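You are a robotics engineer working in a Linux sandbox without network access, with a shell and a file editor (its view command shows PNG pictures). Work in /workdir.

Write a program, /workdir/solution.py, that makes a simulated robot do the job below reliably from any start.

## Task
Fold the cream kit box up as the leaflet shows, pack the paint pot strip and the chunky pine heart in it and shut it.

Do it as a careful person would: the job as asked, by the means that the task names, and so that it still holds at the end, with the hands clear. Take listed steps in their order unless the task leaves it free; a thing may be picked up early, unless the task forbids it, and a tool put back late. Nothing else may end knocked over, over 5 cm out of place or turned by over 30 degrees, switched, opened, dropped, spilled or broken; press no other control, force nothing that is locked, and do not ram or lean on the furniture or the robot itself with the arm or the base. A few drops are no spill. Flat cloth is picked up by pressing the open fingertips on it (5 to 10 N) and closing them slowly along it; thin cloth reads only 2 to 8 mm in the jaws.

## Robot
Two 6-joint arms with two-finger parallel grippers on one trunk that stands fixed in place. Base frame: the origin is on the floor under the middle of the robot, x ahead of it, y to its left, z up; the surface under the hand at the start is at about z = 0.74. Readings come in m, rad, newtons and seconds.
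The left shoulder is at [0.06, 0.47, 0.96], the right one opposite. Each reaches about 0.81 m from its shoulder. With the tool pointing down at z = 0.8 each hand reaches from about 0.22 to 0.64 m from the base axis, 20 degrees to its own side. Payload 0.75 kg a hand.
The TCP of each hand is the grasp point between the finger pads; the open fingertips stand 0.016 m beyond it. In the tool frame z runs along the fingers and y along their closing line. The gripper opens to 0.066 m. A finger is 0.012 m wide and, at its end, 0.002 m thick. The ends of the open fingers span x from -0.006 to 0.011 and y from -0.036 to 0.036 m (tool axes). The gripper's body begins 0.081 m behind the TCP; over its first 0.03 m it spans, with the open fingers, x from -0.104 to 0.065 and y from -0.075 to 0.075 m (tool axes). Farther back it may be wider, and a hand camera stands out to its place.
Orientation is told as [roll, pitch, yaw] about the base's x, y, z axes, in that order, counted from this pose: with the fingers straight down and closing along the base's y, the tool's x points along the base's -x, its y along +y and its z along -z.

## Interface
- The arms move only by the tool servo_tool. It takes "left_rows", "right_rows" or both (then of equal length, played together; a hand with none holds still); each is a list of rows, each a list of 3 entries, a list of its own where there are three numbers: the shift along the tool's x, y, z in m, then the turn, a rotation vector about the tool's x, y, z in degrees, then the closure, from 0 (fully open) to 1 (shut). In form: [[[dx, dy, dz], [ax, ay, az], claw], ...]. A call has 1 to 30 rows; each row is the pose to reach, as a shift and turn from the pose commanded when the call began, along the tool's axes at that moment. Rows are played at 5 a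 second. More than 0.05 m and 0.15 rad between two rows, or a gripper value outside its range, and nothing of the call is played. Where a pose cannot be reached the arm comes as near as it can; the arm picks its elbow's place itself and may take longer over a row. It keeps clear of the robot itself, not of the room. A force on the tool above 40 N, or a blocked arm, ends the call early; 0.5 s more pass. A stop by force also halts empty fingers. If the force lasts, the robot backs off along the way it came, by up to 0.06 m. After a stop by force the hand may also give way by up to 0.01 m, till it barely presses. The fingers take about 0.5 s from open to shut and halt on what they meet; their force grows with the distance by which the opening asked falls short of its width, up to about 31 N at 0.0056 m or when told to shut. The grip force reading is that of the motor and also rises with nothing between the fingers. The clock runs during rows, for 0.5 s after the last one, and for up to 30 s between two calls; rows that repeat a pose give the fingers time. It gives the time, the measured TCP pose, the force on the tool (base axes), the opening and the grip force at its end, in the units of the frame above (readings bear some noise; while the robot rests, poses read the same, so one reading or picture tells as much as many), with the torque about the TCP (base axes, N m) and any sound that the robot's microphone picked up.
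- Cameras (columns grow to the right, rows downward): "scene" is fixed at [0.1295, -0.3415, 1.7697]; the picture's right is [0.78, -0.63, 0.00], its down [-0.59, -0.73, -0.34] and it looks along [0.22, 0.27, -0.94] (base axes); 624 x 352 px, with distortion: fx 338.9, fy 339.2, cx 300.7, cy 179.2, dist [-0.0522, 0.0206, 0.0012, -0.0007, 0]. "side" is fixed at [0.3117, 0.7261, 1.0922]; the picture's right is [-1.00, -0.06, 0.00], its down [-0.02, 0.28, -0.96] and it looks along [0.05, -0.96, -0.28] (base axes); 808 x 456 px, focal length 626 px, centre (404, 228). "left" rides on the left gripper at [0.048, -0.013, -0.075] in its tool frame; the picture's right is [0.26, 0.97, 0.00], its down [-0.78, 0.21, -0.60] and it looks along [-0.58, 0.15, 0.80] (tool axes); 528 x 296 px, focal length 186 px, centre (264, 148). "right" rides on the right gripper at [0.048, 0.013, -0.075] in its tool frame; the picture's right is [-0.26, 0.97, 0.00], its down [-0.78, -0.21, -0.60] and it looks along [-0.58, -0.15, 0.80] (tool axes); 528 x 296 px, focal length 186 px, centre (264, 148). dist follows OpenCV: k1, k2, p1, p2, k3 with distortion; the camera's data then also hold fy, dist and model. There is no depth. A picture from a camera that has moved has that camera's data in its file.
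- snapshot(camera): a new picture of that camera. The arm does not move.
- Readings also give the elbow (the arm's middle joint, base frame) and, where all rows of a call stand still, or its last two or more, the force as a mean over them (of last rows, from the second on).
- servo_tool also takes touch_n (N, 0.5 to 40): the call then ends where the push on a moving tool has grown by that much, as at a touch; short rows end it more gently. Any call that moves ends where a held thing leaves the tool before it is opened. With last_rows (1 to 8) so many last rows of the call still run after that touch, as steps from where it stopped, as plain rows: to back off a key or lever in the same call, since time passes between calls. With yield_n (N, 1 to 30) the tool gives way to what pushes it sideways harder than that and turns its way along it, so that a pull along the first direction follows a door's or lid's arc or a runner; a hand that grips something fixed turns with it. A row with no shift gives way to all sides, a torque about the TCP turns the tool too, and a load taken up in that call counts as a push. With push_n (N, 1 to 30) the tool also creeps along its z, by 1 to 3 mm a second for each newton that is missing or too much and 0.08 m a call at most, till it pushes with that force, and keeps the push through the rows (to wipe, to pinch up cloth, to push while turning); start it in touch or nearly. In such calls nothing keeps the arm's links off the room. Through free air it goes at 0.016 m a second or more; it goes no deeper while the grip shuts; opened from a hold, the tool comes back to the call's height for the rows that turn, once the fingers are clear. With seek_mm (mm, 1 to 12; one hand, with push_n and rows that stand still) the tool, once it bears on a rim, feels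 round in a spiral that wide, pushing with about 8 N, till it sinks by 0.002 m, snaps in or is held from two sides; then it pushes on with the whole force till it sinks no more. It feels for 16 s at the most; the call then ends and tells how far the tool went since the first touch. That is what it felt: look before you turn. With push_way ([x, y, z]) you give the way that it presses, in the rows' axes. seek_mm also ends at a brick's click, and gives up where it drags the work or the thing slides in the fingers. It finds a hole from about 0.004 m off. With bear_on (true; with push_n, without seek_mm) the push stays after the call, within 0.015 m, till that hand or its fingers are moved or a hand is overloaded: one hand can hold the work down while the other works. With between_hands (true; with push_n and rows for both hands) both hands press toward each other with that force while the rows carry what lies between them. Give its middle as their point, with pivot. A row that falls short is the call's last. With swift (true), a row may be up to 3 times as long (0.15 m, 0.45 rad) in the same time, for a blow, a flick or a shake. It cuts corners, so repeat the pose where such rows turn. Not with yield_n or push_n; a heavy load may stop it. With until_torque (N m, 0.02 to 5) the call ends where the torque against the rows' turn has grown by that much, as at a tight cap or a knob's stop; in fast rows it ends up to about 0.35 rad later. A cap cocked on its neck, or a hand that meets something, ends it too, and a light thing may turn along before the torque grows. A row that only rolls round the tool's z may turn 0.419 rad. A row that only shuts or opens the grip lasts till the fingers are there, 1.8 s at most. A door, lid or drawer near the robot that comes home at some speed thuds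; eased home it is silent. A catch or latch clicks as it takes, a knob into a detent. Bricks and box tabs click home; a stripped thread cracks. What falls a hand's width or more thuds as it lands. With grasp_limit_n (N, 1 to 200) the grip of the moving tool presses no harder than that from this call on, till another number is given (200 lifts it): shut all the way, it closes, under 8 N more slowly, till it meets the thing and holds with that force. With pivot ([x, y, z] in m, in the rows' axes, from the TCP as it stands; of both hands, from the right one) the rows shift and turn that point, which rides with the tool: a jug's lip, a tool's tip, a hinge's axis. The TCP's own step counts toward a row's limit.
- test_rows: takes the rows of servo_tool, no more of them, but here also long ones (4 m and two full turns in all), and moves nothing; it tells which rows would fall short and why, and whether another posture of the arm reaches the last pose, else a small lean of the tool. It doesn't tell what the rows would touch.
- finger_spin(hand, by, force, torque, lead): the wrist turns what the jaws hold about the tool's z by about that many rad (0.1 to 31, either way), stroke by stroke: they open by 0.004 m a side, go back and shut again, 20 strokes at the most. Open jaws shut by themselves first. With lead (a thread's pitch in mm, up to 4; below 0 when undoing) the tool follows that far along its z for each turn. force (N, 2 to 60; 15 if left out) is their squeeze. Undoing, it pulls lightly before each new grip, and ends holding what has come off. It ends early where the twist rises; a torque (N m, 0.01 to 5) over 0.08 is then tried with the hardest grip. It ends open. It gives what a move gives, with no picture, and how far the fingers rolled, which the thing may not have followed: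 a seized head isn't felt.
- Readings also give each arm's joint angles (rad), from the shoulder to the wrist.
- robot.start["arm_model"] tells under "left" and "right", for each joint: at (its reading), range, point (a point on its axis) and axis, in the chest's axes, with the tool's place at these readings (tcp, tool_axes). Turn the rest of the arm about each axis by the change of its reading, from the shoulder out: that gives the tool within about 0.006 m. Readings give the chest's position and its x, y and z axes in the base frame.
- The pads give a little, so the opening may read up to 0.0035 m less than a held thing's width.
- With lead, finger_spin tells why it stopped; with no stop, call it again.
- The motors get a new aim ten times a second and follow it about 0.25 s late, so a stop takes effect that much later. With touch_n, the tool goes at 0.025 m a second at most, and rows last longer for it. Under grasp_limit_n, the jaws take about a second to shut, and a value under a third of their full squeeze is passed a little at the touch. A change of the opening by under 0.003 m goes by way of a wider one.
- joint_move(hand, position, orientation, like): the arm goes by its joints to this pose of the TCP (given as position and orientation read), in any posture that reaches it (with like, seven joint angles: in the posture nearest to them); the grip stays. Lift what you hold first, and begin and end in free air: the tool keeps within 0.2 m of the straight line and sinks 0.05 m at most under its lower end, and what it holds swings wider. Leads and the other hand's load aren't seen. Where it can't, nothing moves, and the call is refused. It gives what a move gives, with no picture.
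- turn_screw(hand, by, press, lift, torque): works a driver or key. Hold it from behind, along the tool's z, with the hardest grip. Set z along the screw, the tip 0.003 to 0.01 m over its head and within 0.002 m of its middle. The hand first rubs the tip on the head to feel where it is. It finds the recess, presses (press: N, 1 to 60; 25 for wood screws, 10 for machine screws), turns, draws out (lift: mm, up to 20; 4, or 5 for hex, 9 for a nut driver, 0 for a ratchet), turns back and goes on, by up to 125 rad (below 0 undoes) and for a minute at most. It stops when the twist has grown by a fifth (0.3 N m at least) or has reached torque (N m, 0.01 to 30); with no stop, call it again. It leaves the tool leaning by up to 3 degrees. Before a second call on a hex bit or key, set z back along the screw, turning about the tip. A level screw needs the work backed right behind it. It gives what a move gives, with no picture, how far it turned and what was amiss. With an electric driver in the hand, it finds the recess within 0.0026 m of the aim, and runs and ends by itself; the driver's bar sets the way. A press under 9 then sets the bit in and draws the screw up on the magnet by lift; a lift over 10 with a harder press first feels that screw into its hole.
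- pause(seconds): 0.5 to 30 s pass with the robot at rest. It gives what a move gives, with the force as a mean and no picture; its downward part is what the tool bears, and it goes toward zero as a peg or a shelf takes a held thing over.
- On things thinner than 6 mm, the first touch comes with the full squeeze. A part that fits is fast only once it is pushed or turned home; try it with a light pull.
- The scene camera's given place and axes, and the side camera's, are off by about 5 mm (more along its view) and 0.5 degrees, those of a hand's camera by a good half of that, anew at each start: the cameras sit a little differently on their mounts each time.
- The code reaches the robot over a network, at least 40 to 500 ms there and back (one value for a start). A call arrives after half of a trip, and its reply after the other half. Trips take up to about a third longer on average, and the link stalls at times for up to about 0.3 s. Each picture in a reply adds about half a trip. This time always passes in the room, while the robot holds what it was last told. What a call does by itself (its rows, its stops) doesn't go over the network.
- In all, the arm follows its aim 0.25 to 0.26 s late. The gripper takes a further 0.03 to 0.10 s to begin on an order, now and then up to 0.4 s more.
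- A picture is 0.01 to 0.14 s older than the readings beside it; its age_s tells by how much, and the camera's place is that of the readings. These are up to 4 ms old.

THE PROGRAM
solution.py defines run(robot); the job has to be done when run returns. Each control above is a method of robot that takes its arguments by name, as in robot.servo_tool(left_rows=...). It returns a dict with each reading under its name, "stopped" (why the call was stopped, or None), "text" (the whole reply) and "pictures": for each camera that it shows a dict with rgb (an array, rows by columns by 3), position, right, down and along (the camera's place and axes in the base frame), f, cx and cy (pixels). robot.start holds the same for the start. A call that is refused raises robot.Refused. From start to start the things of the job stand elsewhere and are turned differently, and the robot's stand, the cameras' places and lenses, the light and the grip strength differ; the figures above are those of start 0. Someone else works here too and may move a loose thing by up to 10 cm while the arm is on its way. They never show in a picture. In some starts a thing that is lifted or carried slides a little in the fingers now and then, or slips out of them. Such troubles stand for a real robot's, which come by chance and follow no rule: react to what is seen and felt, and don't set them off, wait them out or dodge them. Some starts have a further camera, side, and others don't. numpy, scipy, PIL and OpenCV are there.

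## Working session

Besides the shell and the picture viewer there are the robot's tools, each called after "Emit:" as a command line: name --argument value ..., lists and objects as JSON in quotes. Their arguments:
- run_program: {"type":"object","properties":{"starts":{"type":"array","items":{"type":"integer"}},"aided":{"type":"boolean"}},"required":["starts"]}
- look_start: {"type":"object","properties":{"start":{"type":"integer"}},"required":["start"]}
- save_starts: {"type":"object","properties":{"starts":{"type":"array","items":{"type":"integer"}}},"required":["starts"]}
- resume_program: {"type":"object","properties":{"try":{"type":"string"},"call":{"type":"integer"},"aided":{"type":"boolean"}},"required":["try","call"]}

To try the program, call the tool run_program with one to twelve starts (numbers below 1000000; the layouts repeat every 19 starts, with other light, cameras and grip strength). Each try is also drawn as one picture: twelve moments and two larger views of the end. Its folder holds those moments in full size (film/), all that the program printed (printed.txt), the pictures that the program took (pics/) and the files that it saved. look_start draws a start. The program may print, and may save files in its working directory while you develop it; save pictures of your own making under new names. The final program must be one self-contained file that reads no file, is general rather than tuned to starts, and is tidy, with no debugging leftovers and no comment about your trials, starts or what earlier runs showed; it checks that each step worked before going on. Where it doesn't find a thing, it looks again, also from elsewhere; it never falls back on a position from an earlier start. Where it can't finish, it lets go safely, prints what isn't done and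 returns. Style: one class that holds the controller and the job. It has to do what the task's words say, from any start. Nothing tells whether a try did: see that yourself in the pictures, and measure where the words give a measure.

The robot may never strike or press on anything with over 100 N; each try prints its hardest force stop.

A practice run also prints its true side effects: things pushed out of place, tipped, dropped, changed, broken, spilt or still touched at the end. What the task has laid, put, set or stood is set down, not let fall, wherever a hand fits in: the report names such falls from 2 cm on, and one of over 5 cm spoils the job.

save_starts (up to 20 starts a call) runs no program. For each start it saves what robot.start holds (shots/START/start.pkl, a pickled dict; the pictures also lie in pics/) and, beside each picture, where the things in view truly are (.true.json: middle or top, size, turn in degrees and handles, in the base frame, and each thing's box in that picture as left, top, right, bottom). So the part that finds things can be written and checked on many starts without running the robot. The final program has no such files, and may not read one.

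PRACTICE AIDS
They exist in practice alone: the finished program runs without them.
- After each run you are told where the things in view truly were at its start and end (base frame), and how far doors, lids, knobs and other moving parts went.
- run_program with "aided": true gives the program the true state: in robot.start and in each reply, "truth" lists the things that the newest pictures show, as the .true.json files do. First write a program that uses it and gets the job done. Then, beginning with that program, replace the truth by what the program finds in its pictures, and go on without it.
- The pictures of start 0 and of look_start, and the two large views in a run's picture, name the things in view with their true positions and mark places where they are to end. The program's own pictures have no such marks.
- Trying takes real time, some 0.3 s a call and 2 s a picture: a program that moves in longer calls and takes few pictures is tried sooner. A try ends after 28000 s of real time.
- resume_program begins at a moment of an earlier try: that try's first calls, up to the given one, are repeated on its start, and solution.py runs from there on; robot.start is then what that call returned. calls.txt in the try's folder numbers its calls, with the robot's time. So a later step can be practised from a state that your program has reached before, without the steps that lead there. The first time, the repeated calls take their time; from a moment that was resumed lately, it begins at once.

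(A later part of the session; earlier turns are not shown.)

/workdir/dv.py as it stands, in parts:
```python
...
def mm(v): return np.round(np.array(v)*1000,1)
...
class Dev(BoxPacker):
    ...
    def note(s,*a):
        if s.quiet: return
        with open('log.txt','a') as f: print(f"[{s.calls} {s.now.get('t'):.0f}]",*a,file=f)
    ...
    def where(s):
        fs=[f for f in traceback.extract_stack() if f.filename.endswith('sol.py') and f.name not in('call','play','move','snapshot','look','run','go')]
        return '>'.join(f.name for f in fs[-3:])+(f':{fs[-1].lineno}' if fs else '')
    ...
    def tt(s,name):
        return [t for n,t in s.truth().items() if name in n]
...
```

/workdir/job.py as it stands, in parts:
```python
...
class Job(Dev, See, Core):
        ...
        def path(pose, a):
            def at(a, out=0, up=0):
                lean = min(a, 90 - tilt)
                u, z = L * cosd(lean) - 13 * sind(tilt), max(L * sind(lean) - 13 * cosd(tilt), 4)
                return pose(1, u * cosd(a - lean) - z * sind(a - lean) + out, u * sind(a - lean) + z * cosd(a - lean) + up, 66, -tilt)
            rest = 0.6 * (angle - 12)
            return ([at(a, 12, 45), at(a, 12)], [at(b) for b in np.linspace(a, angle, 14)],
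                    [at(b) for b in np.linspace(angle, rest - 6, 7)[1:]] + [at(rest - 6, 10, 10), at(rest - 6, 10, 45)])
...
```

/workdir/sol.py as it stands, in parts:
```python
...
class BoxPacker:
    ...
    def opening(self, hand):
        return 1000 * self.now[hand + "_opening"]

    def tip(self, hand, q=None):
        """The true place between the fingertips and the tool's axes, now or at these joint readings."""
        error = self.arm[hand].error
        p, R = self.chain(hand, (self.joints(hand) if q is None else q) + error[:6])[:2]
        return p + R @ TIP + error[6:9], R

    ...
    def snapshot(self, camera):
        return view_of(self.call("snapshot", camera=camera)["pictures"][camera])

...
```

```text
truly, at the start (base frame, m): cream kit box middle [0.281, -0.241, 0.741], turned -171.0 degrees; paint pot strip middle [0.313, 0.148, 0.752], turned 0.0 degrees; cream kit box inside top [0.282, -0.242, 0.742], turned -171.0 degrees; chunky pine heart middle [0.329, 0.07, 0.75], turned -41.0 degrees; cream kit box left back ear middle [0.399, -0.33, 0.741], turned to 0.0 degrees (shut 90.0, open 0.0); cream kit box left side middle [0.383, -0.225, 0.741], turned to -0.0 degrees (shut 90.0, open 0.0); kit box leaflet middle [0.62, -0.227, 0.873], turned -89.0 degrees; cream kit box back wall middle [0.298, -0.347, 0.741], turned to -0.0 degrees (shut 90.0, open 0.0); cream kit box left lid wing middle [0.406, -0.437, 0.741], turned to 0.0 degrees (shut 90.0, open 0.0); cream kit box left front ear middle [0.366, -0.119, 0.741], turned to -0.0 degrees (shut 90.0, open 0.0); cream kit box lid middle [0.314, -0.448, 0.741], turned to 0.0 degrees (shut 90.0, open 0.0); cream kit box front wall middle [0.265, -0.135, 0.741], turned to -0.0 degrees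 (shut 90.0, open 0.0); cream kit box right back ear middle [0.197, -0.362, 0.741], turned to 0.0 degrees (shut 90.0, open 0.0); cream kit box right side middle [0.18, -0.257, 0.741], turned to -0.0 degrees (shut 90.0, open 0.0); cream kit box wall top middle [0.26, -0.107, 0.741], turned to -0.0 degrees (shut 90.0, open 0.0); cream kit box inner wall middle [0.256, -0.078, 0.741], turned to -0.0 degrees (shut 90.0, open 0.0)
truly, at the end (base frame, m): cream kit box middle [0.344, -0.024, 0.741], turned 180.0 degrees; paint pot strip middle [0.339, -0.052, 0.754], turned -180.0 degrees; cream kit box inside top [0.344, -0.025, 0.742], turned 180.0 degrees; chunky pine heart middle [0.347, 0.0, 0.752], turned 46.0 degrees; blue sock middle [0.549, 0.34, 0.744], its own corners (two of the hem, then the upper outer ends) [[0.408, 0.377, 0.745], [0.541, 0.274, 0.745], [0.701, 0.347, 0.746], [0.674, 0.397, 0.747]], the middle of its top edge [0.521, 0.345, 0.741], 100% lying open; cream kit box back wall middle [0.344, -0.105, 0.768], turned to 87.7 degrees (shut 90.0, open 0.0); blue sock middle [0.549, 0.245, 0.744], its own corners (two of the hem, then the upper outer ends) [[0.408, 0.282, 0.745], [0.541, 0.179, 0.745], [0.701, 0.252, 0.746], [0.674, 0.302, 0.747]], the middle of its top edge [0.521, 0.25, 0.741], 100% lying open; cream kit box left back ear middle [0.392, -0.102, 0.768], turned to 89.5 degrees (shut 90.0, open 0.0); cream kit box wall top middle [0.345, 0.054, 0.794], turned to 93.2 degrees (shut 90.0, open 0.0); kit box leaflet middle [0.62, -0.227, 0.873], turned -89.0 degrees; cream kit box front wall middle [0.345, 0.057, 0.768], turned to 89.5 degrees (shut 90.0, open 0.0); cream kit box inner wall middle [0.345, 0.051, 0.768], turned to 86.0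 degrees (shut 90.0, open 0.0); cream kit box lid flap middle [0.345, 0.047, 0.769], turned to 86.6 degrees (shut 90.0, open 0.0); cream kit box left front ear middle [0.392, 0.054, 0.768], turned to 89.6 degrees (shut 90.0, open 0.0); cream kit box lid middle [0.344, -0.03, 0.793], turned to 93.2 degrees (shut 90.0, open 0.0); cream kit box right lid wing middle [0.272, -0.027, 0.772], turned to 89.1 degrees (shut 90.0, open 0.0)
truly, parts that move: cream kit box left back ear turns from 90 (shut) to 0 (open) degrees: 0 at the start, -26.8 to 163.1 on the way, 89.5 at the end; cream kit box left side turns from 90 (shut) to 0 (open) degrees: -0 at the start, -0 to 149.6 on the way, 89.7 at the end; cream kit box back wall turns from 90 (shut) to 0 (open) degrees: -0 at the start, -3.9 to 87.7 on the way, 87.7 at the end; cream kit box left lid wing turns from 90 (shut) to 0 (open) degrees: 0 at the start, 0 to 155.1 on the way, 88.4 at the end; cream kit box left front ear turns from 90 (shut) to 0 (open) degrees: -0 at the start, -26.4 to 160.3 on the way, 89.6 at the end; cream kit box lid turns from 90 (shut) to 0 (open) degrees: 0 at the start, -0.6 to 104 on the way, 93.2 at the end; cream kit box front wall turns from 90 (shut) to 0 (open) degrees: -0 at the start, -0.6 to 90.5 on the way, 89.5 at the end; cream kit box right back ear turns from 90 (shut) to 0 (open) degrees: 0 at the start, -40.3 to 163 on the way, 89.5 at the end

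start 133: the program ran to its end; ended at 1375 s after 685 calls; force stops 0; side effects: none; picture: runs/096_start133/film.png
truly, at the start (base frame, m): cream kit box middle [0.438, -0.236, 0.741], turned 143.0 degrees; paint pot strip middle [0.532, 0.143, 0.752], turned 20.0 degrees; cream kit box inside top [0.437, -0.237, 0.742], turned 143.0 degrees; chunky pine heart middle [0.381, 0.161, 0.75], turned -122.0 degrees; cream kit box right side middle [0.356, -0.174, 0.741], turned to -0.0 degrees (shut 90.0, open 0.0); cream kit box right front ear middle [0.421, -0.089, 0.741], turned to -0.0 degrees (shut 90.0, open 0.0); cream kit box right back ear middle [0.292, -0.259, 0.741], turned to 0.0 degrees (shut 90.0, open 0.0); cream kit box back wall middle [0.374, -0.321, 0.741], turned to -0.0 degrees (shut 90.0, open 0.0); cream kit box front wall middle [0.503, -0.151, 0.741], turned to -0.0 degrees (shut 90.0, open 0.0); cream kit box wall top middle [0.52, -0.128, 0.741], turned to -0.0 degrees (shut 90.0, open 0.0); cream kit box inner wall middle [0.538, -0.105, 0.741], turned to -0.0 degrees (shut 90.0, open 0.0); cream kit box right lid wing middle [0.236, -0.35, 0.741], turned to 0.0 degrees (shut 90.0, open 0.0); cream kit box left side middle [0.52, -0.298, 0.741], turned to -0.0 degrees (shut 90.0, open 0.0); cream kit box lid middle [0.312, -0.403, 0.741], turned to 0.0 degrees (shut 90.0, open 0.0); cream kit box left back ear middle [0.455, -0.383, 0.741], turned to 0.0 degrees (shut 90.0, open 0.0); cream kit box left front ear middle [0.584, -0.213, 0.741], turned to -0.0 degrees (shut 90.0, open 0.0)
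truly, at the end (base frame, m): cream kit box middle [0.345, -0.015, 0.741], turned 179.0 degrees; paint pot strip middle [0.341, -0.045, 0.754], turned -1.0 degrees; cream kit box inside top [0.345, -0.017, 0.742], turned 179.0 degrees; chunky pine heart middle [0.338, 0.004, 0.752], turned -130.0 degrees; cream kit box back wall middle [0.343, -0.097, 0.768], turned to 87.7 degrees (shut 90.0, open 0.0); cream kit box right back ear middle [0.296, -0.092, 0.767], turned to 89.5 degrees (shut 90.0, open 0.0); cream kit box left back ear middle [0.391, -0.094, 0.767], turned to 89.5 degrees (shut 90.0, open 0.0); cream kit box wall top middle [0.347, 0.063, 0.794], turned to 93.0 degrees (shut 90.0, open 0.0); cream kit box right front ear middle [0.3, 0.064, 0.767], turned to 89.6 degrees (shut 90.0, open 0.0); cream kit box front wall middle [0.347, 0.066, 0.768], turned to 89.5 degrees (shut 90.0, open 0.0); cream kit box inner wall middle [0.347, 0.059, 0.768], turned to 86.3 degrees (shut 90.0, open 0.0); cream kit box lid flap middle [0.346, 0.055, 0.769], turned to 86.5 degrees (shut 90.0, open 0.0); cream kit box left front ear middle [0.393, 0.062, 0.767], turned to 89.6 degrees (shut 90.0, open 0.0); cream kit box lid middle [0.345, -0.022, 0.792], turned to 93.3 degrees (shut 90.0, open 0.0); blue sock middle [0.649, 0.39, 0.744], its own corners (two of the hem, then the upper outer ends) [[0.508, 0.427, 0.745], [0.641, 0.324, 0.745], [0.801, 0.397, 0.746], [0.774, 0.447, 0.747]], the middle of its top edge [0.621, 0.395, 0.741], 100% lying open; cream kit box right lid wing middle [0.272, -0.017, 0.772], turned to 89.3 degrees (shut 90.0, open 0.0)
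truly, parts that move: cream kit box right side turns from 90 (shut) to 0 (open) degrees: -0 at the start, -0 to 150.9 on the way, 90 at the end; cream kit box right front ear turns from 90 (shut) to 0 (open) degrees: -0 at the start, -39.9 to 162.9 on the way, 89.6 at the end; cream kit box right back ear turns from 90 (shut) to 0 (open) degrees: 0 at the start, -39.8 to 162 on the way, 89.5 at the end; cream kit box back wall turns from 90 (shut) to 0 (open) degrees: -0 at the start, -3.9 to 87.7 on the way, 87.7 at the end; cream kit box front wall turns from 90 (shut) to 0 (open) degrees: -0 at the start, -0.3 to 90.5 on the way, 89.5 at the end; cream kit box wall top turns from 90 (shut) to 0 (open) degrees: -0 at the start, -0.5 to 95.5 on the way, 93 at the end; cream kit box inner wall turns from 90 (shut) to 0 (open) degrees: -0 at the start, -0.1 to 141.1 on the way, 86.3 at the end; cream kit box right lid wing turns from 90 (shut) to 0 (open) degrees: 0 at the start, -0.3 to 155.3 on the way, 89.3 at the end
```

```bash
cd /workdir; ls runs/096_start120/pics | grep png | tr '\n' ' '; echo; ls runs/096_start125/pics | grep png | tr '\n' ' '; echo; head -30 runs/096_start120/calls.txt | cut -c1-200; cat mont.py
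```

```text
000_left.png 000_right.png 000_scene.png 000_side.png 004_scene.png 007_right.png 010_right.png 012_right.png 015_right.png 018_right.png 022_left.png 024_left.png 027_left.png 029_left.png 032_left.png 039_scene.png 042_right.png 045_right.png 047_right.png 050_right.png 053_right.png 057_left.png 059_left.png 062_left.png 064_left.png 067_left.png 074_scene.png 077_right.png 080_right.png 082_right.png 084_right.png 087_right.png 091_left.png 093_left.png 096_left.png 098_left.png 101_left.png 107_scene.png 110_right.png 112_right.png 115_right.png 117_right.png 119_right.png 123_left.png 125_left.png 128_left.png 130_left.png 132_left.png 139_scene.png 142_right.png 144_right.png 147_right.png 149_right.png 151_right.png 155_left.png 157_left.png 159_left.png 162_left.png 164_left.png 171_scene.png 174_right.png 176_right.png 178_right.png 180_right.png 183_right.png 186_left.png 188_left.png 191_left.png 193_left.png 195_left.png 
000_left.png 000_right.png 000_scene.png 000_side.png 004_scene.png 007_right.png 010_right.png 012_right.png 015_right.png 018_right.png 022_left.png 024_left.png 027_left.png 029_left.png 032_left.png 035_scene.png 037_scene.png 039_left.png 042_scene.png 044_left.png 047_left.png 049_left.png 052_scene.png 054_left.png 065_left.png 067_left.png 070_left.png 072_scene.png 074_left.png 082_left.png 085_scene.png 087_left.png 089_left.png 092_left.png 094_left.png 098_right.png 101_left.png 107_scene.png 109_left.png 111_scene.png 113_left.png 115_left.png 117_scene.png 119_left.png 121_left.png 126_scene.png 128_right.png 142_right.png 160_right.png 178_right.png 195_right.png 199_right.png 201_right.png 203_right.png 205_right.png 208_right.png 210_right.png 212_right.png 215_left.png 218_left.png 220_left.png 222_left.png 224_left.png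 226_left.png 229_left.png 234_right.png 242_right.png 244_right.png 246_right.png 253_right.png 255_right.png 257_right.png 264_right.png 266_right.png 275_right.png 278_right.png 284_right.png 286_right.png 288_right.png 295_right.png 297_right.png 306_right.png 309_right.png 316_right.png 318_right.png 320_right.png 328_right.png 330_right.png 341_right.png 343_right.png 349_right.png 351_right.png 353_right.png 360_right.png 362_right.png 364_right.png 370_right.png 373_right.png 375_right.png 381_right.png 383_right.png 392_right.png 395_right.png 401_right.png 403_right.png 405_right.png 413_right.png 415_right.png 417_right.png 424_right.png 426_right.png 438_right.png 444_right.png 453_right.png 455_right.png 463_right.png 471_left.png 479_left.png 482_left.png 490_left.png 499_left.png 506_left.png 508_left.png 510_left.png 516_left.png 518_left.png 520_left.png 526_left.png 528_left.png 530_left.png 537_left.png 539_left.png 541_left.png 548_left.png 550_left.png 552_left.png 559_left.png 561_left.png 569_left.png 574_left.png 588_right.png 604_left.png 605_right.png 615_right.png 617_right.png 624_right.png 626_right.png 628_right.png 634_right.png 636_right.png 646_right.png 648_right.png 657_right.png 659_right.png 667_right.png 669_right.png 678_right.png 683_scene.png 685_left.png 687_left.png 695_left.png 697_left.png 699_scene.png 701_left.png 703_left.png 705_left.png 707_left.png 709_left.png 712_right.png 719_left.png 720_right.png 722_left.png 723_right.png 725_scene.png 727_left.png 729_left.png 731_scene.png 733_left.png 735_left.png 737_left.png 739_left.png 741_left.png 744_right.png 751_left.png 752_right.png 754_left.png 755_right.png 757_scene.png 759_left.png 761_left.png 763_scene.png 765_left.png 767_left.png 769_left.png 771_left.png 773_left.png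 776_right.png 783_left.png 784_right.png 786_left.png 787_right.png 789_scene.png 791_left.png 793_left.png 795_scene.png 797_left.png 799_left.png 801_left.png 803_left.png 805_left.png 808_right.png 815_left.png 816_right.png 818_left.png 819_right.png 821_scene.png 823_left.png 825_left.png 827_scene.png 829_left.png 831_left.png 833_left.png 835_left.png 837_left.png 840_right.png 847_left.png 848_right.png 850_left.png 851_right.png 853_scene.png 855_left.png 857_left.png 859_scene.png 861_left.png 863_left.png 865_left.png 867_left.png 869_left.png 872_right.png 
1 0.8 s joint_move
2 1.6 s joint_move
3 4.7 s servo_tool
4 4.8 s snapshot
5 7.3 s servo_tool
6 9.6 s servo_tool
7 9.7 s snapshot
8 13.0 s servo_tool
9 13.1 s snapshot
10 15.7 s servo_tool
11 15.8 s snapshot
12 18.0 s servo_tool
13 18.1 s snapshot
14 23.8 s servo_tool
15 23.9 s snapshot
16 28.1 s servo_tool
17 31.4 s servo_tool
18 31.5 s snapshot
19 35.5 s servo_tool
20 35.6 s snapshot
21 38.4 s servo_tool
22 38.6 s snapshot
23 41.0 s servo_tool
24 41.1 s snapshot
25 46.6 s servo_tool
26 46.7 s snapshot
27 47.9 s servo_tool
28 48.7 s servo_tool
29 49.8 s joint_move
30 50.6 s joint_move
import cv2, numpy as np, sys
def mont(files, cols, out, scale=1.0, label=True):
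    ims=[]
    for f in files:
        im=cv2.imread(f) if isinstance(f,str) else f
        if im is None: im=np.zeros((100,100,3),np.uint8)
        if scale!=1: im=cv2.resize(im,None,fx=scale,fy=scale,interpolation=cv2.INTER_CUBIC if scale>1 else cv2.INTER_AREA)
        im=im.copy()
        if label and isinstance(f,str): cv2.putText(im,f[-28:],(3,12),cv2.FONT_HERSHEY_SIMPLEX,0.4,(0,255,255),1)
        ims.append(im)
    h=max(i.shape[0] for i in ims); w=max(i.shape[1] for i in ims)
    rows=(len(ims)+cols-1)//cols
    M=np.zeros((rows*h,cols*w,3),np.uint8)
    for k,i in enumerate(ims):
        r,c=divmod(k,cols); M[r*h:r*h+i.shape[0],c*w:c*w+i.shape[1]]=i
    cv2.imwrite(out,M)
if __name__=='__main__':
    mont(sys.argv[4:],int(sys.argv[2]),sys.argv[1],float(sys.argv[3]))
```

View /workdir/runs/096_start125/film.png

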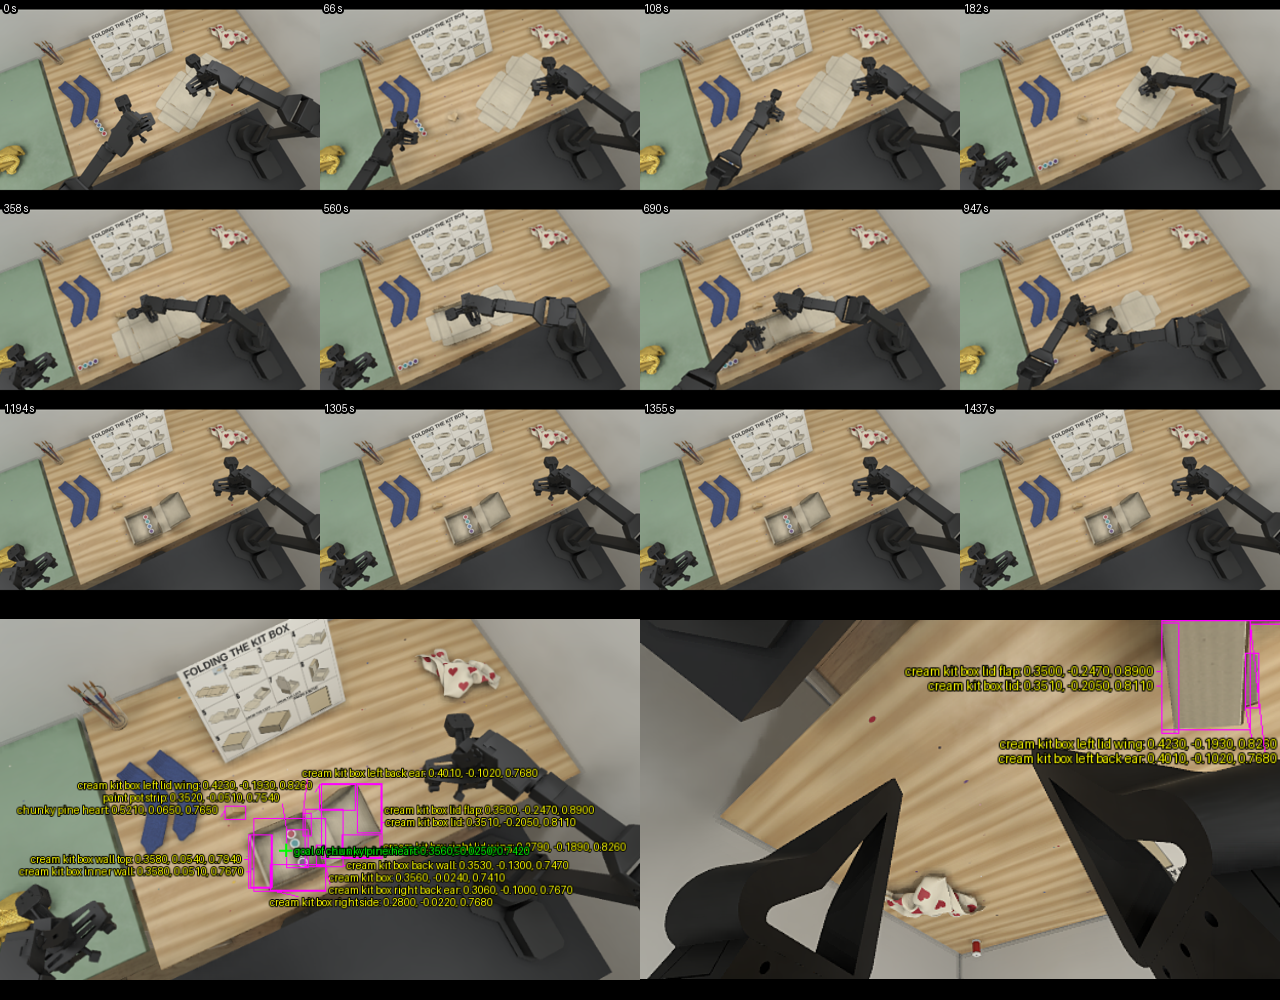

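```bash
cd /workdir && P=runs/096_start125/pics; python3 mont.py v/a.png 3 1 $P/{065_left,067_left,070_left,074_left,082_left,087_left,089_left,092_left,094_left,101_left,109_left,113_left,115_left,119_left,121_left}.png; P=runs/096_start120/pics; python3 mont.py v/b.png 3 1 $P/{000_left,000_right,004_scene,007_right,010_right,012_right,015_right,018_right,022_left,024_left,027_left,029_left,032_left}.png
```

```text
(no output)
```

View /workdir/v/a.png

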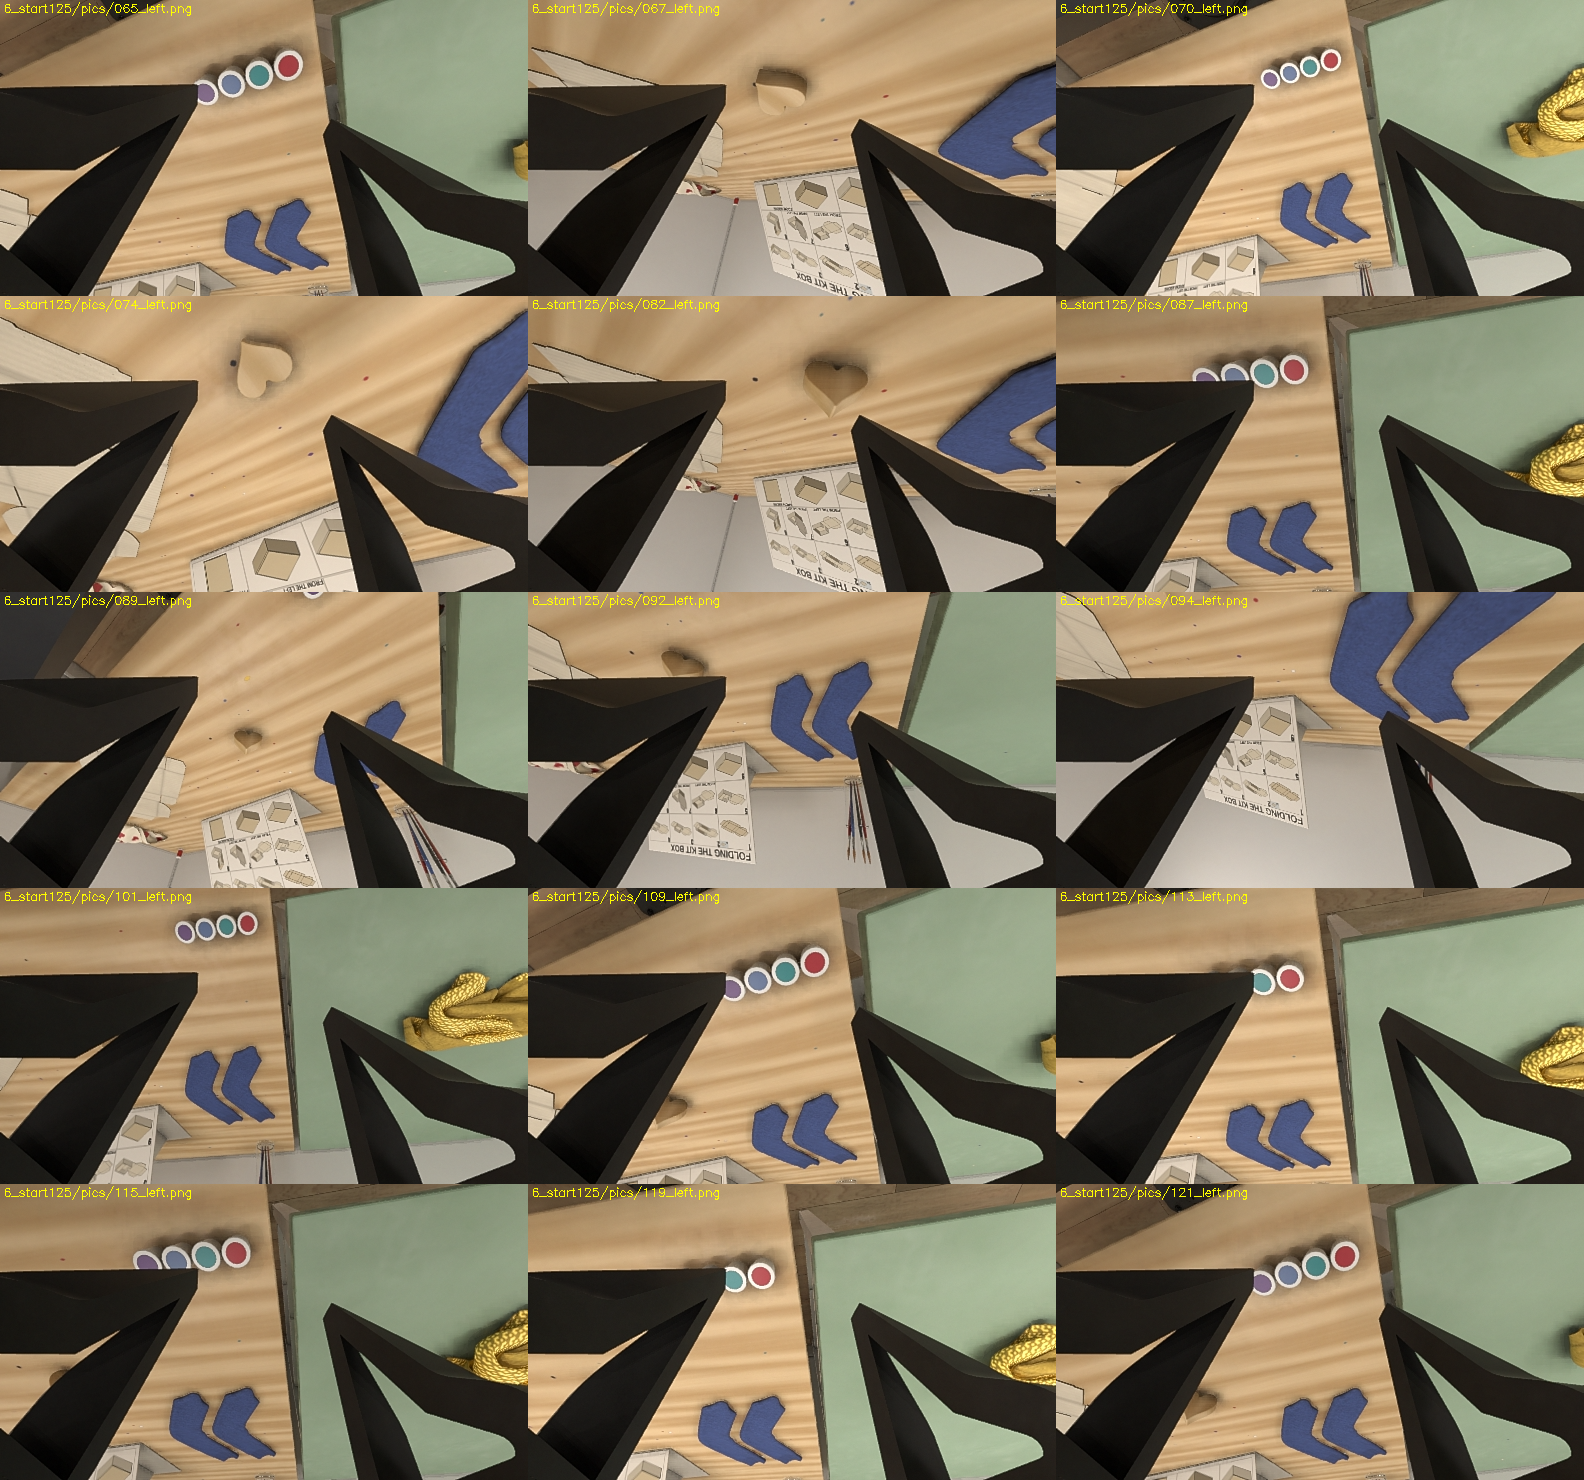

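View /workdir/v/b.png

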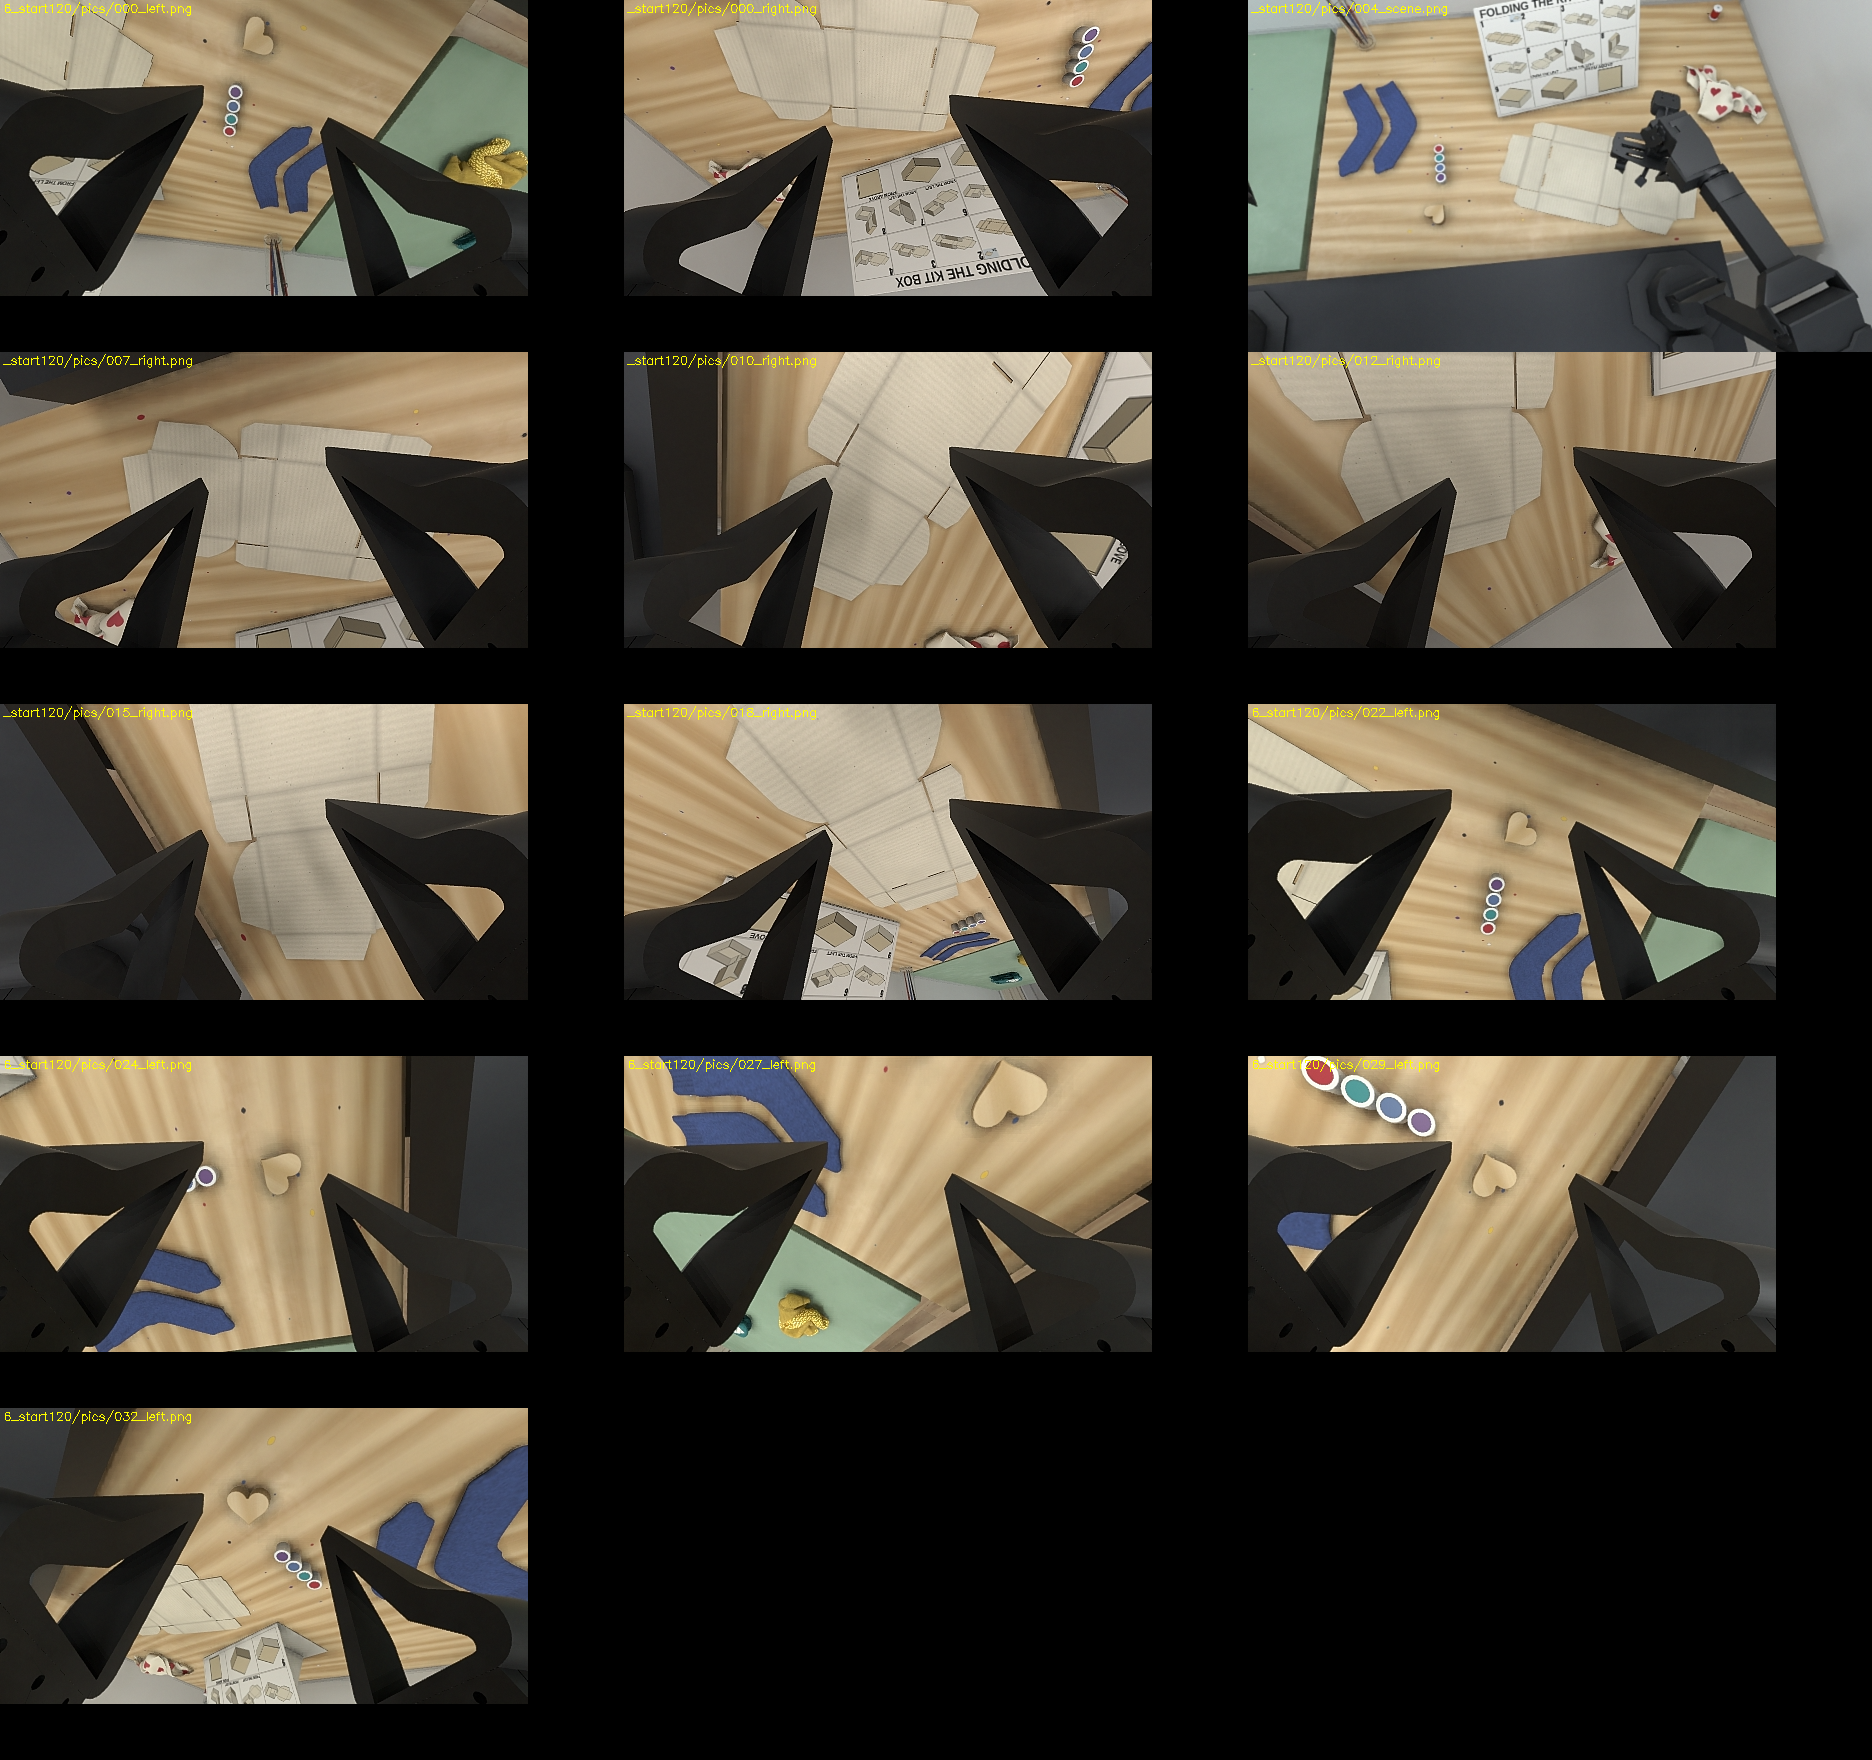

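```bash
cd /workdir && sed -n 58,80p runs/096_start125/calls.txt; ls runs/096_start125/film; cat res.py; cat hb.py | head -60
```

```text
58 102.0 s servo_tool
59 102.1 s snapshot
60 106.0 s servo_tool
61 106.0 s snapshot
62 108.4 s servo_tool
63 111.4 s servo_tool
64 113.1 s servo_tool
65 114.5 s servo_tool
66 117.5 s servo_tool
67 117.6 s snapshot
68 121.8 s servo_tool
69 121.8 s snapshot
70 124.7 s servo_tool
71 124.8 s snapshot
72 127.0 s servo_tool
73 127.0 s snapshot
74 129.2 s servo_tool
75 129.3 s snapshot
76 131.9 s servo_tool
77 132.0 s snapshot
78 135.6 s servo_tool
79 139.0 s servo_tool
80 139.1 s snapshot
00_0s.png
01_66s.png
02_108s.png
03_182s.png
04_358s.png
05_560s.png
06_690s.png
07_947s.png
08_1194s.png
09_1305s.png
10_1355s.png
11_1437s.png
import sys; sys.path.insert(0,'/workdir')
from dv import *
def run(robot):
    run,call,step=open('/workdir/resume.txt').read().split()
    s=Dev.restore(robot,run,int(call)); s.tries=2
    s.go_on(step)
from dv import *
from multiprocessing import Pool
def side(s,v,name,place):
    th=THINGS[name]; R=about(Z,place[2])[:2,:2]; o=s.outline(name,place); n=th.edges[:,2:]@R.T
    to=v.at[:2]-o; to/=np.linalg.norm(to,axis=1,keepdims=True)
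    k=(-n*to).sum(1)>0.5
    g=v.log.mean(2)
    if not k.any(): return 0,0
    def at(off,z): return sample(g,project(v,np.c_[o[k]+n[k]*off,np.full(k.sum(),TABLE+z)])[None])[0]
    top,wall,foot=at(0.004,0.02),at(0,0.011),at(-0.012,0)
    return np.median(top-wall),np.median(foot-wall)
def job(f):
    out=[]
    for r in records(f+'/pics.pkl'):
        if r['cam']=='scene' or not any(w in r['where'] for w in('look_at','carry')): continue
        t=[t for t in r['state']['now'].get('truth',[]) if 'heart' in t['name']]
        s,v=offline(r)
        c=v.at+v.axes@np.array([0,0,1.0])*0; d=s.tip(r['cam'])[1]@np.array([-0.3,0,0.95]); mid=v.at+d*(TABLE-v.at[2])/d[2]
        rough=BoxPacker.match_thing(s,v,'pine heart',mid,0.12)[0]
        place,fit=BoxPacker.match_thing(s,v,'pine heart',rough,0.006,0.001,rough[2]+np.arange(-12,13,2))
        around=np.c_[place[:2]+arc(0,0,0.05,0,337.5)[:,:2],np.full(16,TABLE)]
        bare=sample(s.bare_in(v),project(v,around)[None],0).mean()
        ok=bool(t) and np.linalg.norm(place[:2]-t[0]['centre'][:2])<0.025
        out.append((ok,round(float(fit),2),round(float(bare),2),*np.round(side(s,v,'pine heart',place),2).tolist(),f[5:],r['call'],round(float(v.at[2]-TABLE),2)))
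    return out
if __name__=='__main__':
    with Pool(2) as P: a=sum(P.map(job,sorted(glob.glob('runs/09[34]_*'))),[])
    pickle.dump(a,open('hb.pkl','wb'))
    T=sorted([x for x in a if x[0]],key=lambda x:x[1]); F=sorted([x for x in a if not x[0] and x[2]>0.45],key=lambda x:-x[1])
    print(len(T),len(F))
    for x in T[:8]: print(x)
    for x in F[:6]: print(x)
```

```bash
cd /workdir && cat > solution.py <<'E'
import sys; sys.path.insert(0,'/workdir')
from dv import *
class P(Dev):
    until='park'
    def play(s,routes,**k):
        try: return super().play(routes,**k)
        finally:
            if 'carry' in s.where() :
                s.note('   ',s.where(),[(mm(t['centre']),t['yaw'],t.get('tilt')) for t in s.tt('heart')],'tip',mm(s.tip('left')[0]),'op',s.opening('left'),s.now['left_grip_force'])
def run(robot):
    s=P(robot); s.tries=1; s.run()
E
```

```text
(no output)
```

Emit:
run_program --starts '[125]' --aided true

```text
start 125: the program ran to its end; ended at 125 s after 70 calls; force stops 0; side effects: none; picture: runs/097_start125/film.png
truly, at the start (base frame, m): cream kit box middle [0.401, -0.31, 0.741], turned -149.0 degrees; paint pot strip middle [0.445, 0.194, 0.752], turned 11.0 degrees; cream kit box inside top [0.402, -0.311, 0.742], turned -149.0 degrees; chunky pine heart middle [0.421, 0.01, 0.75], turned -87.0 degrees; cream kit box right side middle [0.313, -0.362, 0.741], turned to -0.0 degrees (shut 90.0, open 0.0); cream kit box front wall middle [0.346, -0.218, 0.741], turned to -0.0 degrees (shut 90.0, open 0.0); cream kit box right front ear middle [0.258, -0.271, 0.741], turned to -0.0 degrees (shut 90.0, open 0.0); cream kit box wall top middle [0.331, -0.193, 0.741], turned to -0.0 degrees (shut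 90.0, open 0.0); cream kit box back wall middle [0.456, -0.402, 0.741], turned to -0.0 degrees (shut 90.0, open 0.0); cream kit box left side middle [0.489, -0.257, 0.741], turned to -0.0 degrees (shut 90.0, open 0.0); cream kit box inner wall middle [0.316, -0.168, 0.741], turned to -0.0 degrees (shut 90.0, open 0.0); cream kit box right back ear middle [0.368, -0.454, 0.741], turned to 0.0 degrees (shut 90.0, open 0.0); cream kit box left front ear middle [0.434, -0.165, 0.741], turned to -0.0 degrees (shut 90.0, open 0.0); cream kit box left back ear middle [0.543, -0.349, 0.741], turned to 0.0 degrees (shut 90.0, open 0.0); cream kit box lid middle [0.508, -0.49, 0.741], turned to 0.0 degrees (shut 90.0, open 0.0); cream kit box right lid wing middle [0.431, -0.54, 0.741], turned to 0.0 degrees (shut 90.0, open 0.0)
truly, at the end (base frame, m): cream kit box middle [0.401, -0.31, 0.741], turned -149.0 degrees; paint pot strip middle [0.29, 0.316, 0.752], turned -91.0 degrees; cream kit box inside top [0.402, -0.311, 0.742], turned -149.0 degrees; chunky pine heart middle [0.364, 0.313, 0.75], turned -132.0 degrees; cream kit box right side middle [0.313, -0.362, 0.741], turned to -0.0 degrees (shut 90.0, open 0.0); cream kit box right back ear middle [0.368, -0.454, 0.741], turned to 0.0 degrees (shut 90.0, open 0.0); cream kit box right front ear middle [0.258, -0.271, 0.741], turned to -0.0 degrees (shut 90.0, open 0.0); cream kit box back wall middle [0.456, -0.402, 0.741], turned to -0.0 degrees (shut 90.0, open 0.0); cream kit box right lid wing middle [0.431, -0.54, 0.741], turned to 0.0 degrees (shut 90.0, open 0.0); cream kit box front wall middle [0.346, -0.218, 0.741], turned to -0.0 degrees (shut 90.0, open 0.0); cream kit box wall top middle [0.331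, -0.193, 0.741], turned to -0.0 degrees (shut 90.0, open 0.0); blue sock middle [0.649, 0.29, 0.744], its own corners (two of the hem, then the upper outer ends) [[0.508, 0.327, 0.745], [0.641, 0.224, 0.745], [0.801, 0.297, 0.746], [0.774, 0.347, 0.747]], the middle of its top edge [0.621, 0.295, 0.741], 100% lying open; cream kit box lid middle [0.508, -0.49, 0.741], turned to 0.0 degrees (shut 90.0, open 0.0); cream kit box inner wall middle [0.316, -0.168, 0.741], turned to -0.0 degrees (shut 90.0, open 0.0); cream kit box left side middle [0.489, -0.257, 0.741], turned to -0.0 degrees (shut 90.0, open 0.0); cream kit box left back ear middle [0.543, -0.349, 0.741], turned to 0.0 degrees (shut 90.0, open 0.0)
truly, parts that move: cream kit box right side turns from 90 (shut) to 0 (open) degrees: -0 at the start, -0 to -0 on the way, -0 at the end; cream kit box front wall turns from 90 (shut) to 0 (open) degrees: -0 at the start, -0 to -0 on the way, -0 at the end; cream kit box right front ear turns from 90 (shut) to 0 (open) degrees: -0 at the start, -0 to -0 on the way, -0 at the end; cream kit box wall top turns from 90 (shut) to 0 (open) degrees: -0 at the start, -0 to -0 on the way, -0 at the end; cream kit box back wall turns from 90 (shut) to 0 (open) degrees: -0 at the start, -0 to -0 on the way, -0 at the end; cream kit box left side turns from 90 (shut) to 0 (open) degrees: -0 at the start, -0 to -0 on the way, -0 at the end; cream kit box inner wall turns from 90 (shut) to 0 (open) degrees: -0 at the start, -0 to -0 on the way, -0 at the end; cream kit box right back ear turns from 90 (shut) to 0 (open) degrees: 0 at the start, 0 to 0 on the way, 0 at the end
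```

```bash
cd /workdir && cut -c1-220 runs/097_start125/log.txt; sed -n 58,70p runs/097_start125/calls.txt
```

```text
[2 2] == STEP learn_arms
[26 46] cal r0.7 r0.4 r1.3 r0.9 r0.6 l1.0 l0.4 off [4 2 0]
[26 46]   l [-0.6, 0.3, -0.1, -0.8, 1.7, 0.1, 1.1, -0.9, 1.7, -6.1, 0.8, 6.0, 0.0, 0.1, -0.1]
[26 46]   r [0.6, -0.0, -0.2, -1.1, -1.2, -5.7, -1.1, 0.9, 0.1, 6.2, -0.3, -2.1, -0.1, -0.0, 0.1]
[26 46] == DONE learn_arms  box=401,-310,211 cpu 3
[28 48] == STEP park
[33 56] spy paint 0.98 [444. 199. 192.] [445. 194. 752.] 11.0 0
[37 64] spy pine  0.80 [423.  15. 270.] [421.  10. 750.] 273.0 0
[39 67] spy paint 0.97 [444. 199. 192.] [445. 194. 752.] 11.0 0
[43 72] carry paint left tilt 16 head 270 to [290.  322.  747.4] cpu 7
[44 76]     attempt>park>carry:930 [(array([421.,  10., 750.]), -87.0, 0)] tip [465.5 203.5 854.1] op 66.0 0.2
[45 76] spy paint 0.96 [444. 200. 190.] [445. 194. 752.] 11.0 0
[46 79]     attempt>park>carry:936 [(array([421.,  10., 750.]), -87.0, 0)] tip [439.8 198.9 745.6] op 50.7 0.0
[47 82]     attempt>park>carry:937 [(array([421.,  10., 750.]), -87.0, 0)] tip [439.3 199.5 743.6] op 21.3 32.4
[48 86]     attempt>park>carry:942 [(array([421.,  10., 750.]), -87.0, 0)] tip [288.1 324.  757.2] op 21.3 32.7
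[49 88]     attempt>park>carry:945 [(array([421.,  10., 750.]), -87.0, 0)] tip [287.3 324.5 747.7] op 21.3 32.6
[50 89]     park>carry>release:963 [(array([421.,  10., 750.]), -87.0, 0)] tip [287.5 323.  747.2] op 37.0 0.1
[51 91]     attempt>park>carry:950 [(array([421.,  10., 750.]), -87.0, 0)] tip [290.1 319.5 830.4] op 37.0 0.1
[53 94] spy paint 0.85 [288. 319.  90.] [290. 316. 752.] 269.0 0
[55 97] spy pine  0.80 [422.  15. 270.] [421.  10. 750.] 273.0 0
[59 103] carry pine  left tilt 0 head 134 to [370. 320. 746.] cpu 8
[60 107]     attempt>park>carry:930 [(array([421.,  10., 750.]), -87.0, 0)] tip [423.7  21.3 854.5] op 66.19999999999999 0.0
[61 107] spy pine  1.13 [423.  15. 274.] [421.  10. 750.] 273.0 0
[62 110]     attempt>park>carry:936 [(array([421.,  10., 750.]), -87.0, 0)] tip [426.6  23.  745.4] op 66.19999999999999 0.0
[63 112]     attempt>park>carry:937 [(array([423.,  10., 750.]), -88.0, 0)] tip [426.1  22.9 744.5] op 48.800000000000004 32.6
[64 117]     attempt>park>carry:942 [(array([364., 312., 762.]), -132.0, 0)] tip [368.1 320.2 756.9] op 48.800000000000004 32.4
[65 118]     attempt>park>carry:945 [(array([364., 312., 751.]), -132.0, 0)] tip [368.1 320.4 746.3] op 48.800000000000004 32.8
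[66 120]     park>carry>release:963 [(array([364., 313., 750.]), -132.0, 0)] tip [367.6 320.7 745.2] op 64.5 0.2
[67 121]     attempt>park>carry:950 [(array([364., 313., 750.]), -132.0, 0)] tip [370.5 320.5 829.3] op 64.5 0.1
[69 124] spy pine  1.16 [361. 317. 228.] [364. 313. 750.] 228.0 0
[69 124] == DONE park  box=401,-310,211 cpu 9
58 103.3 s servo_tool
59 103.3 s snapshot
60 107.4 s servo_tool
61 107.7 s snapshot
62 110.1 s servo_tool
63 112.3 s servo_tool
64 117.1 s servo_tool
65 118.4 s servo_tool
66 120.0 s servo_tool
67 121.4 s servo_tool
68 124.1 s servo_tool
69 124.2 s snapshot
70 124.6 s snapshot
```

```bash
cd /workdir && cat > solution.py <<'E'
def run(robot):
    s=robot.start
    r=robot.snapshot(camera='left')
    print([ (t['centre'],t['yaw'],t.get('tilt')) for t in r['truth'] if 'heart' in t['name']])
    print({k:v for k,v in s.items() if k.startswith('left_') and 'joint' not in k}, s.get('stopped'))
E
```

```text
(no output)
```

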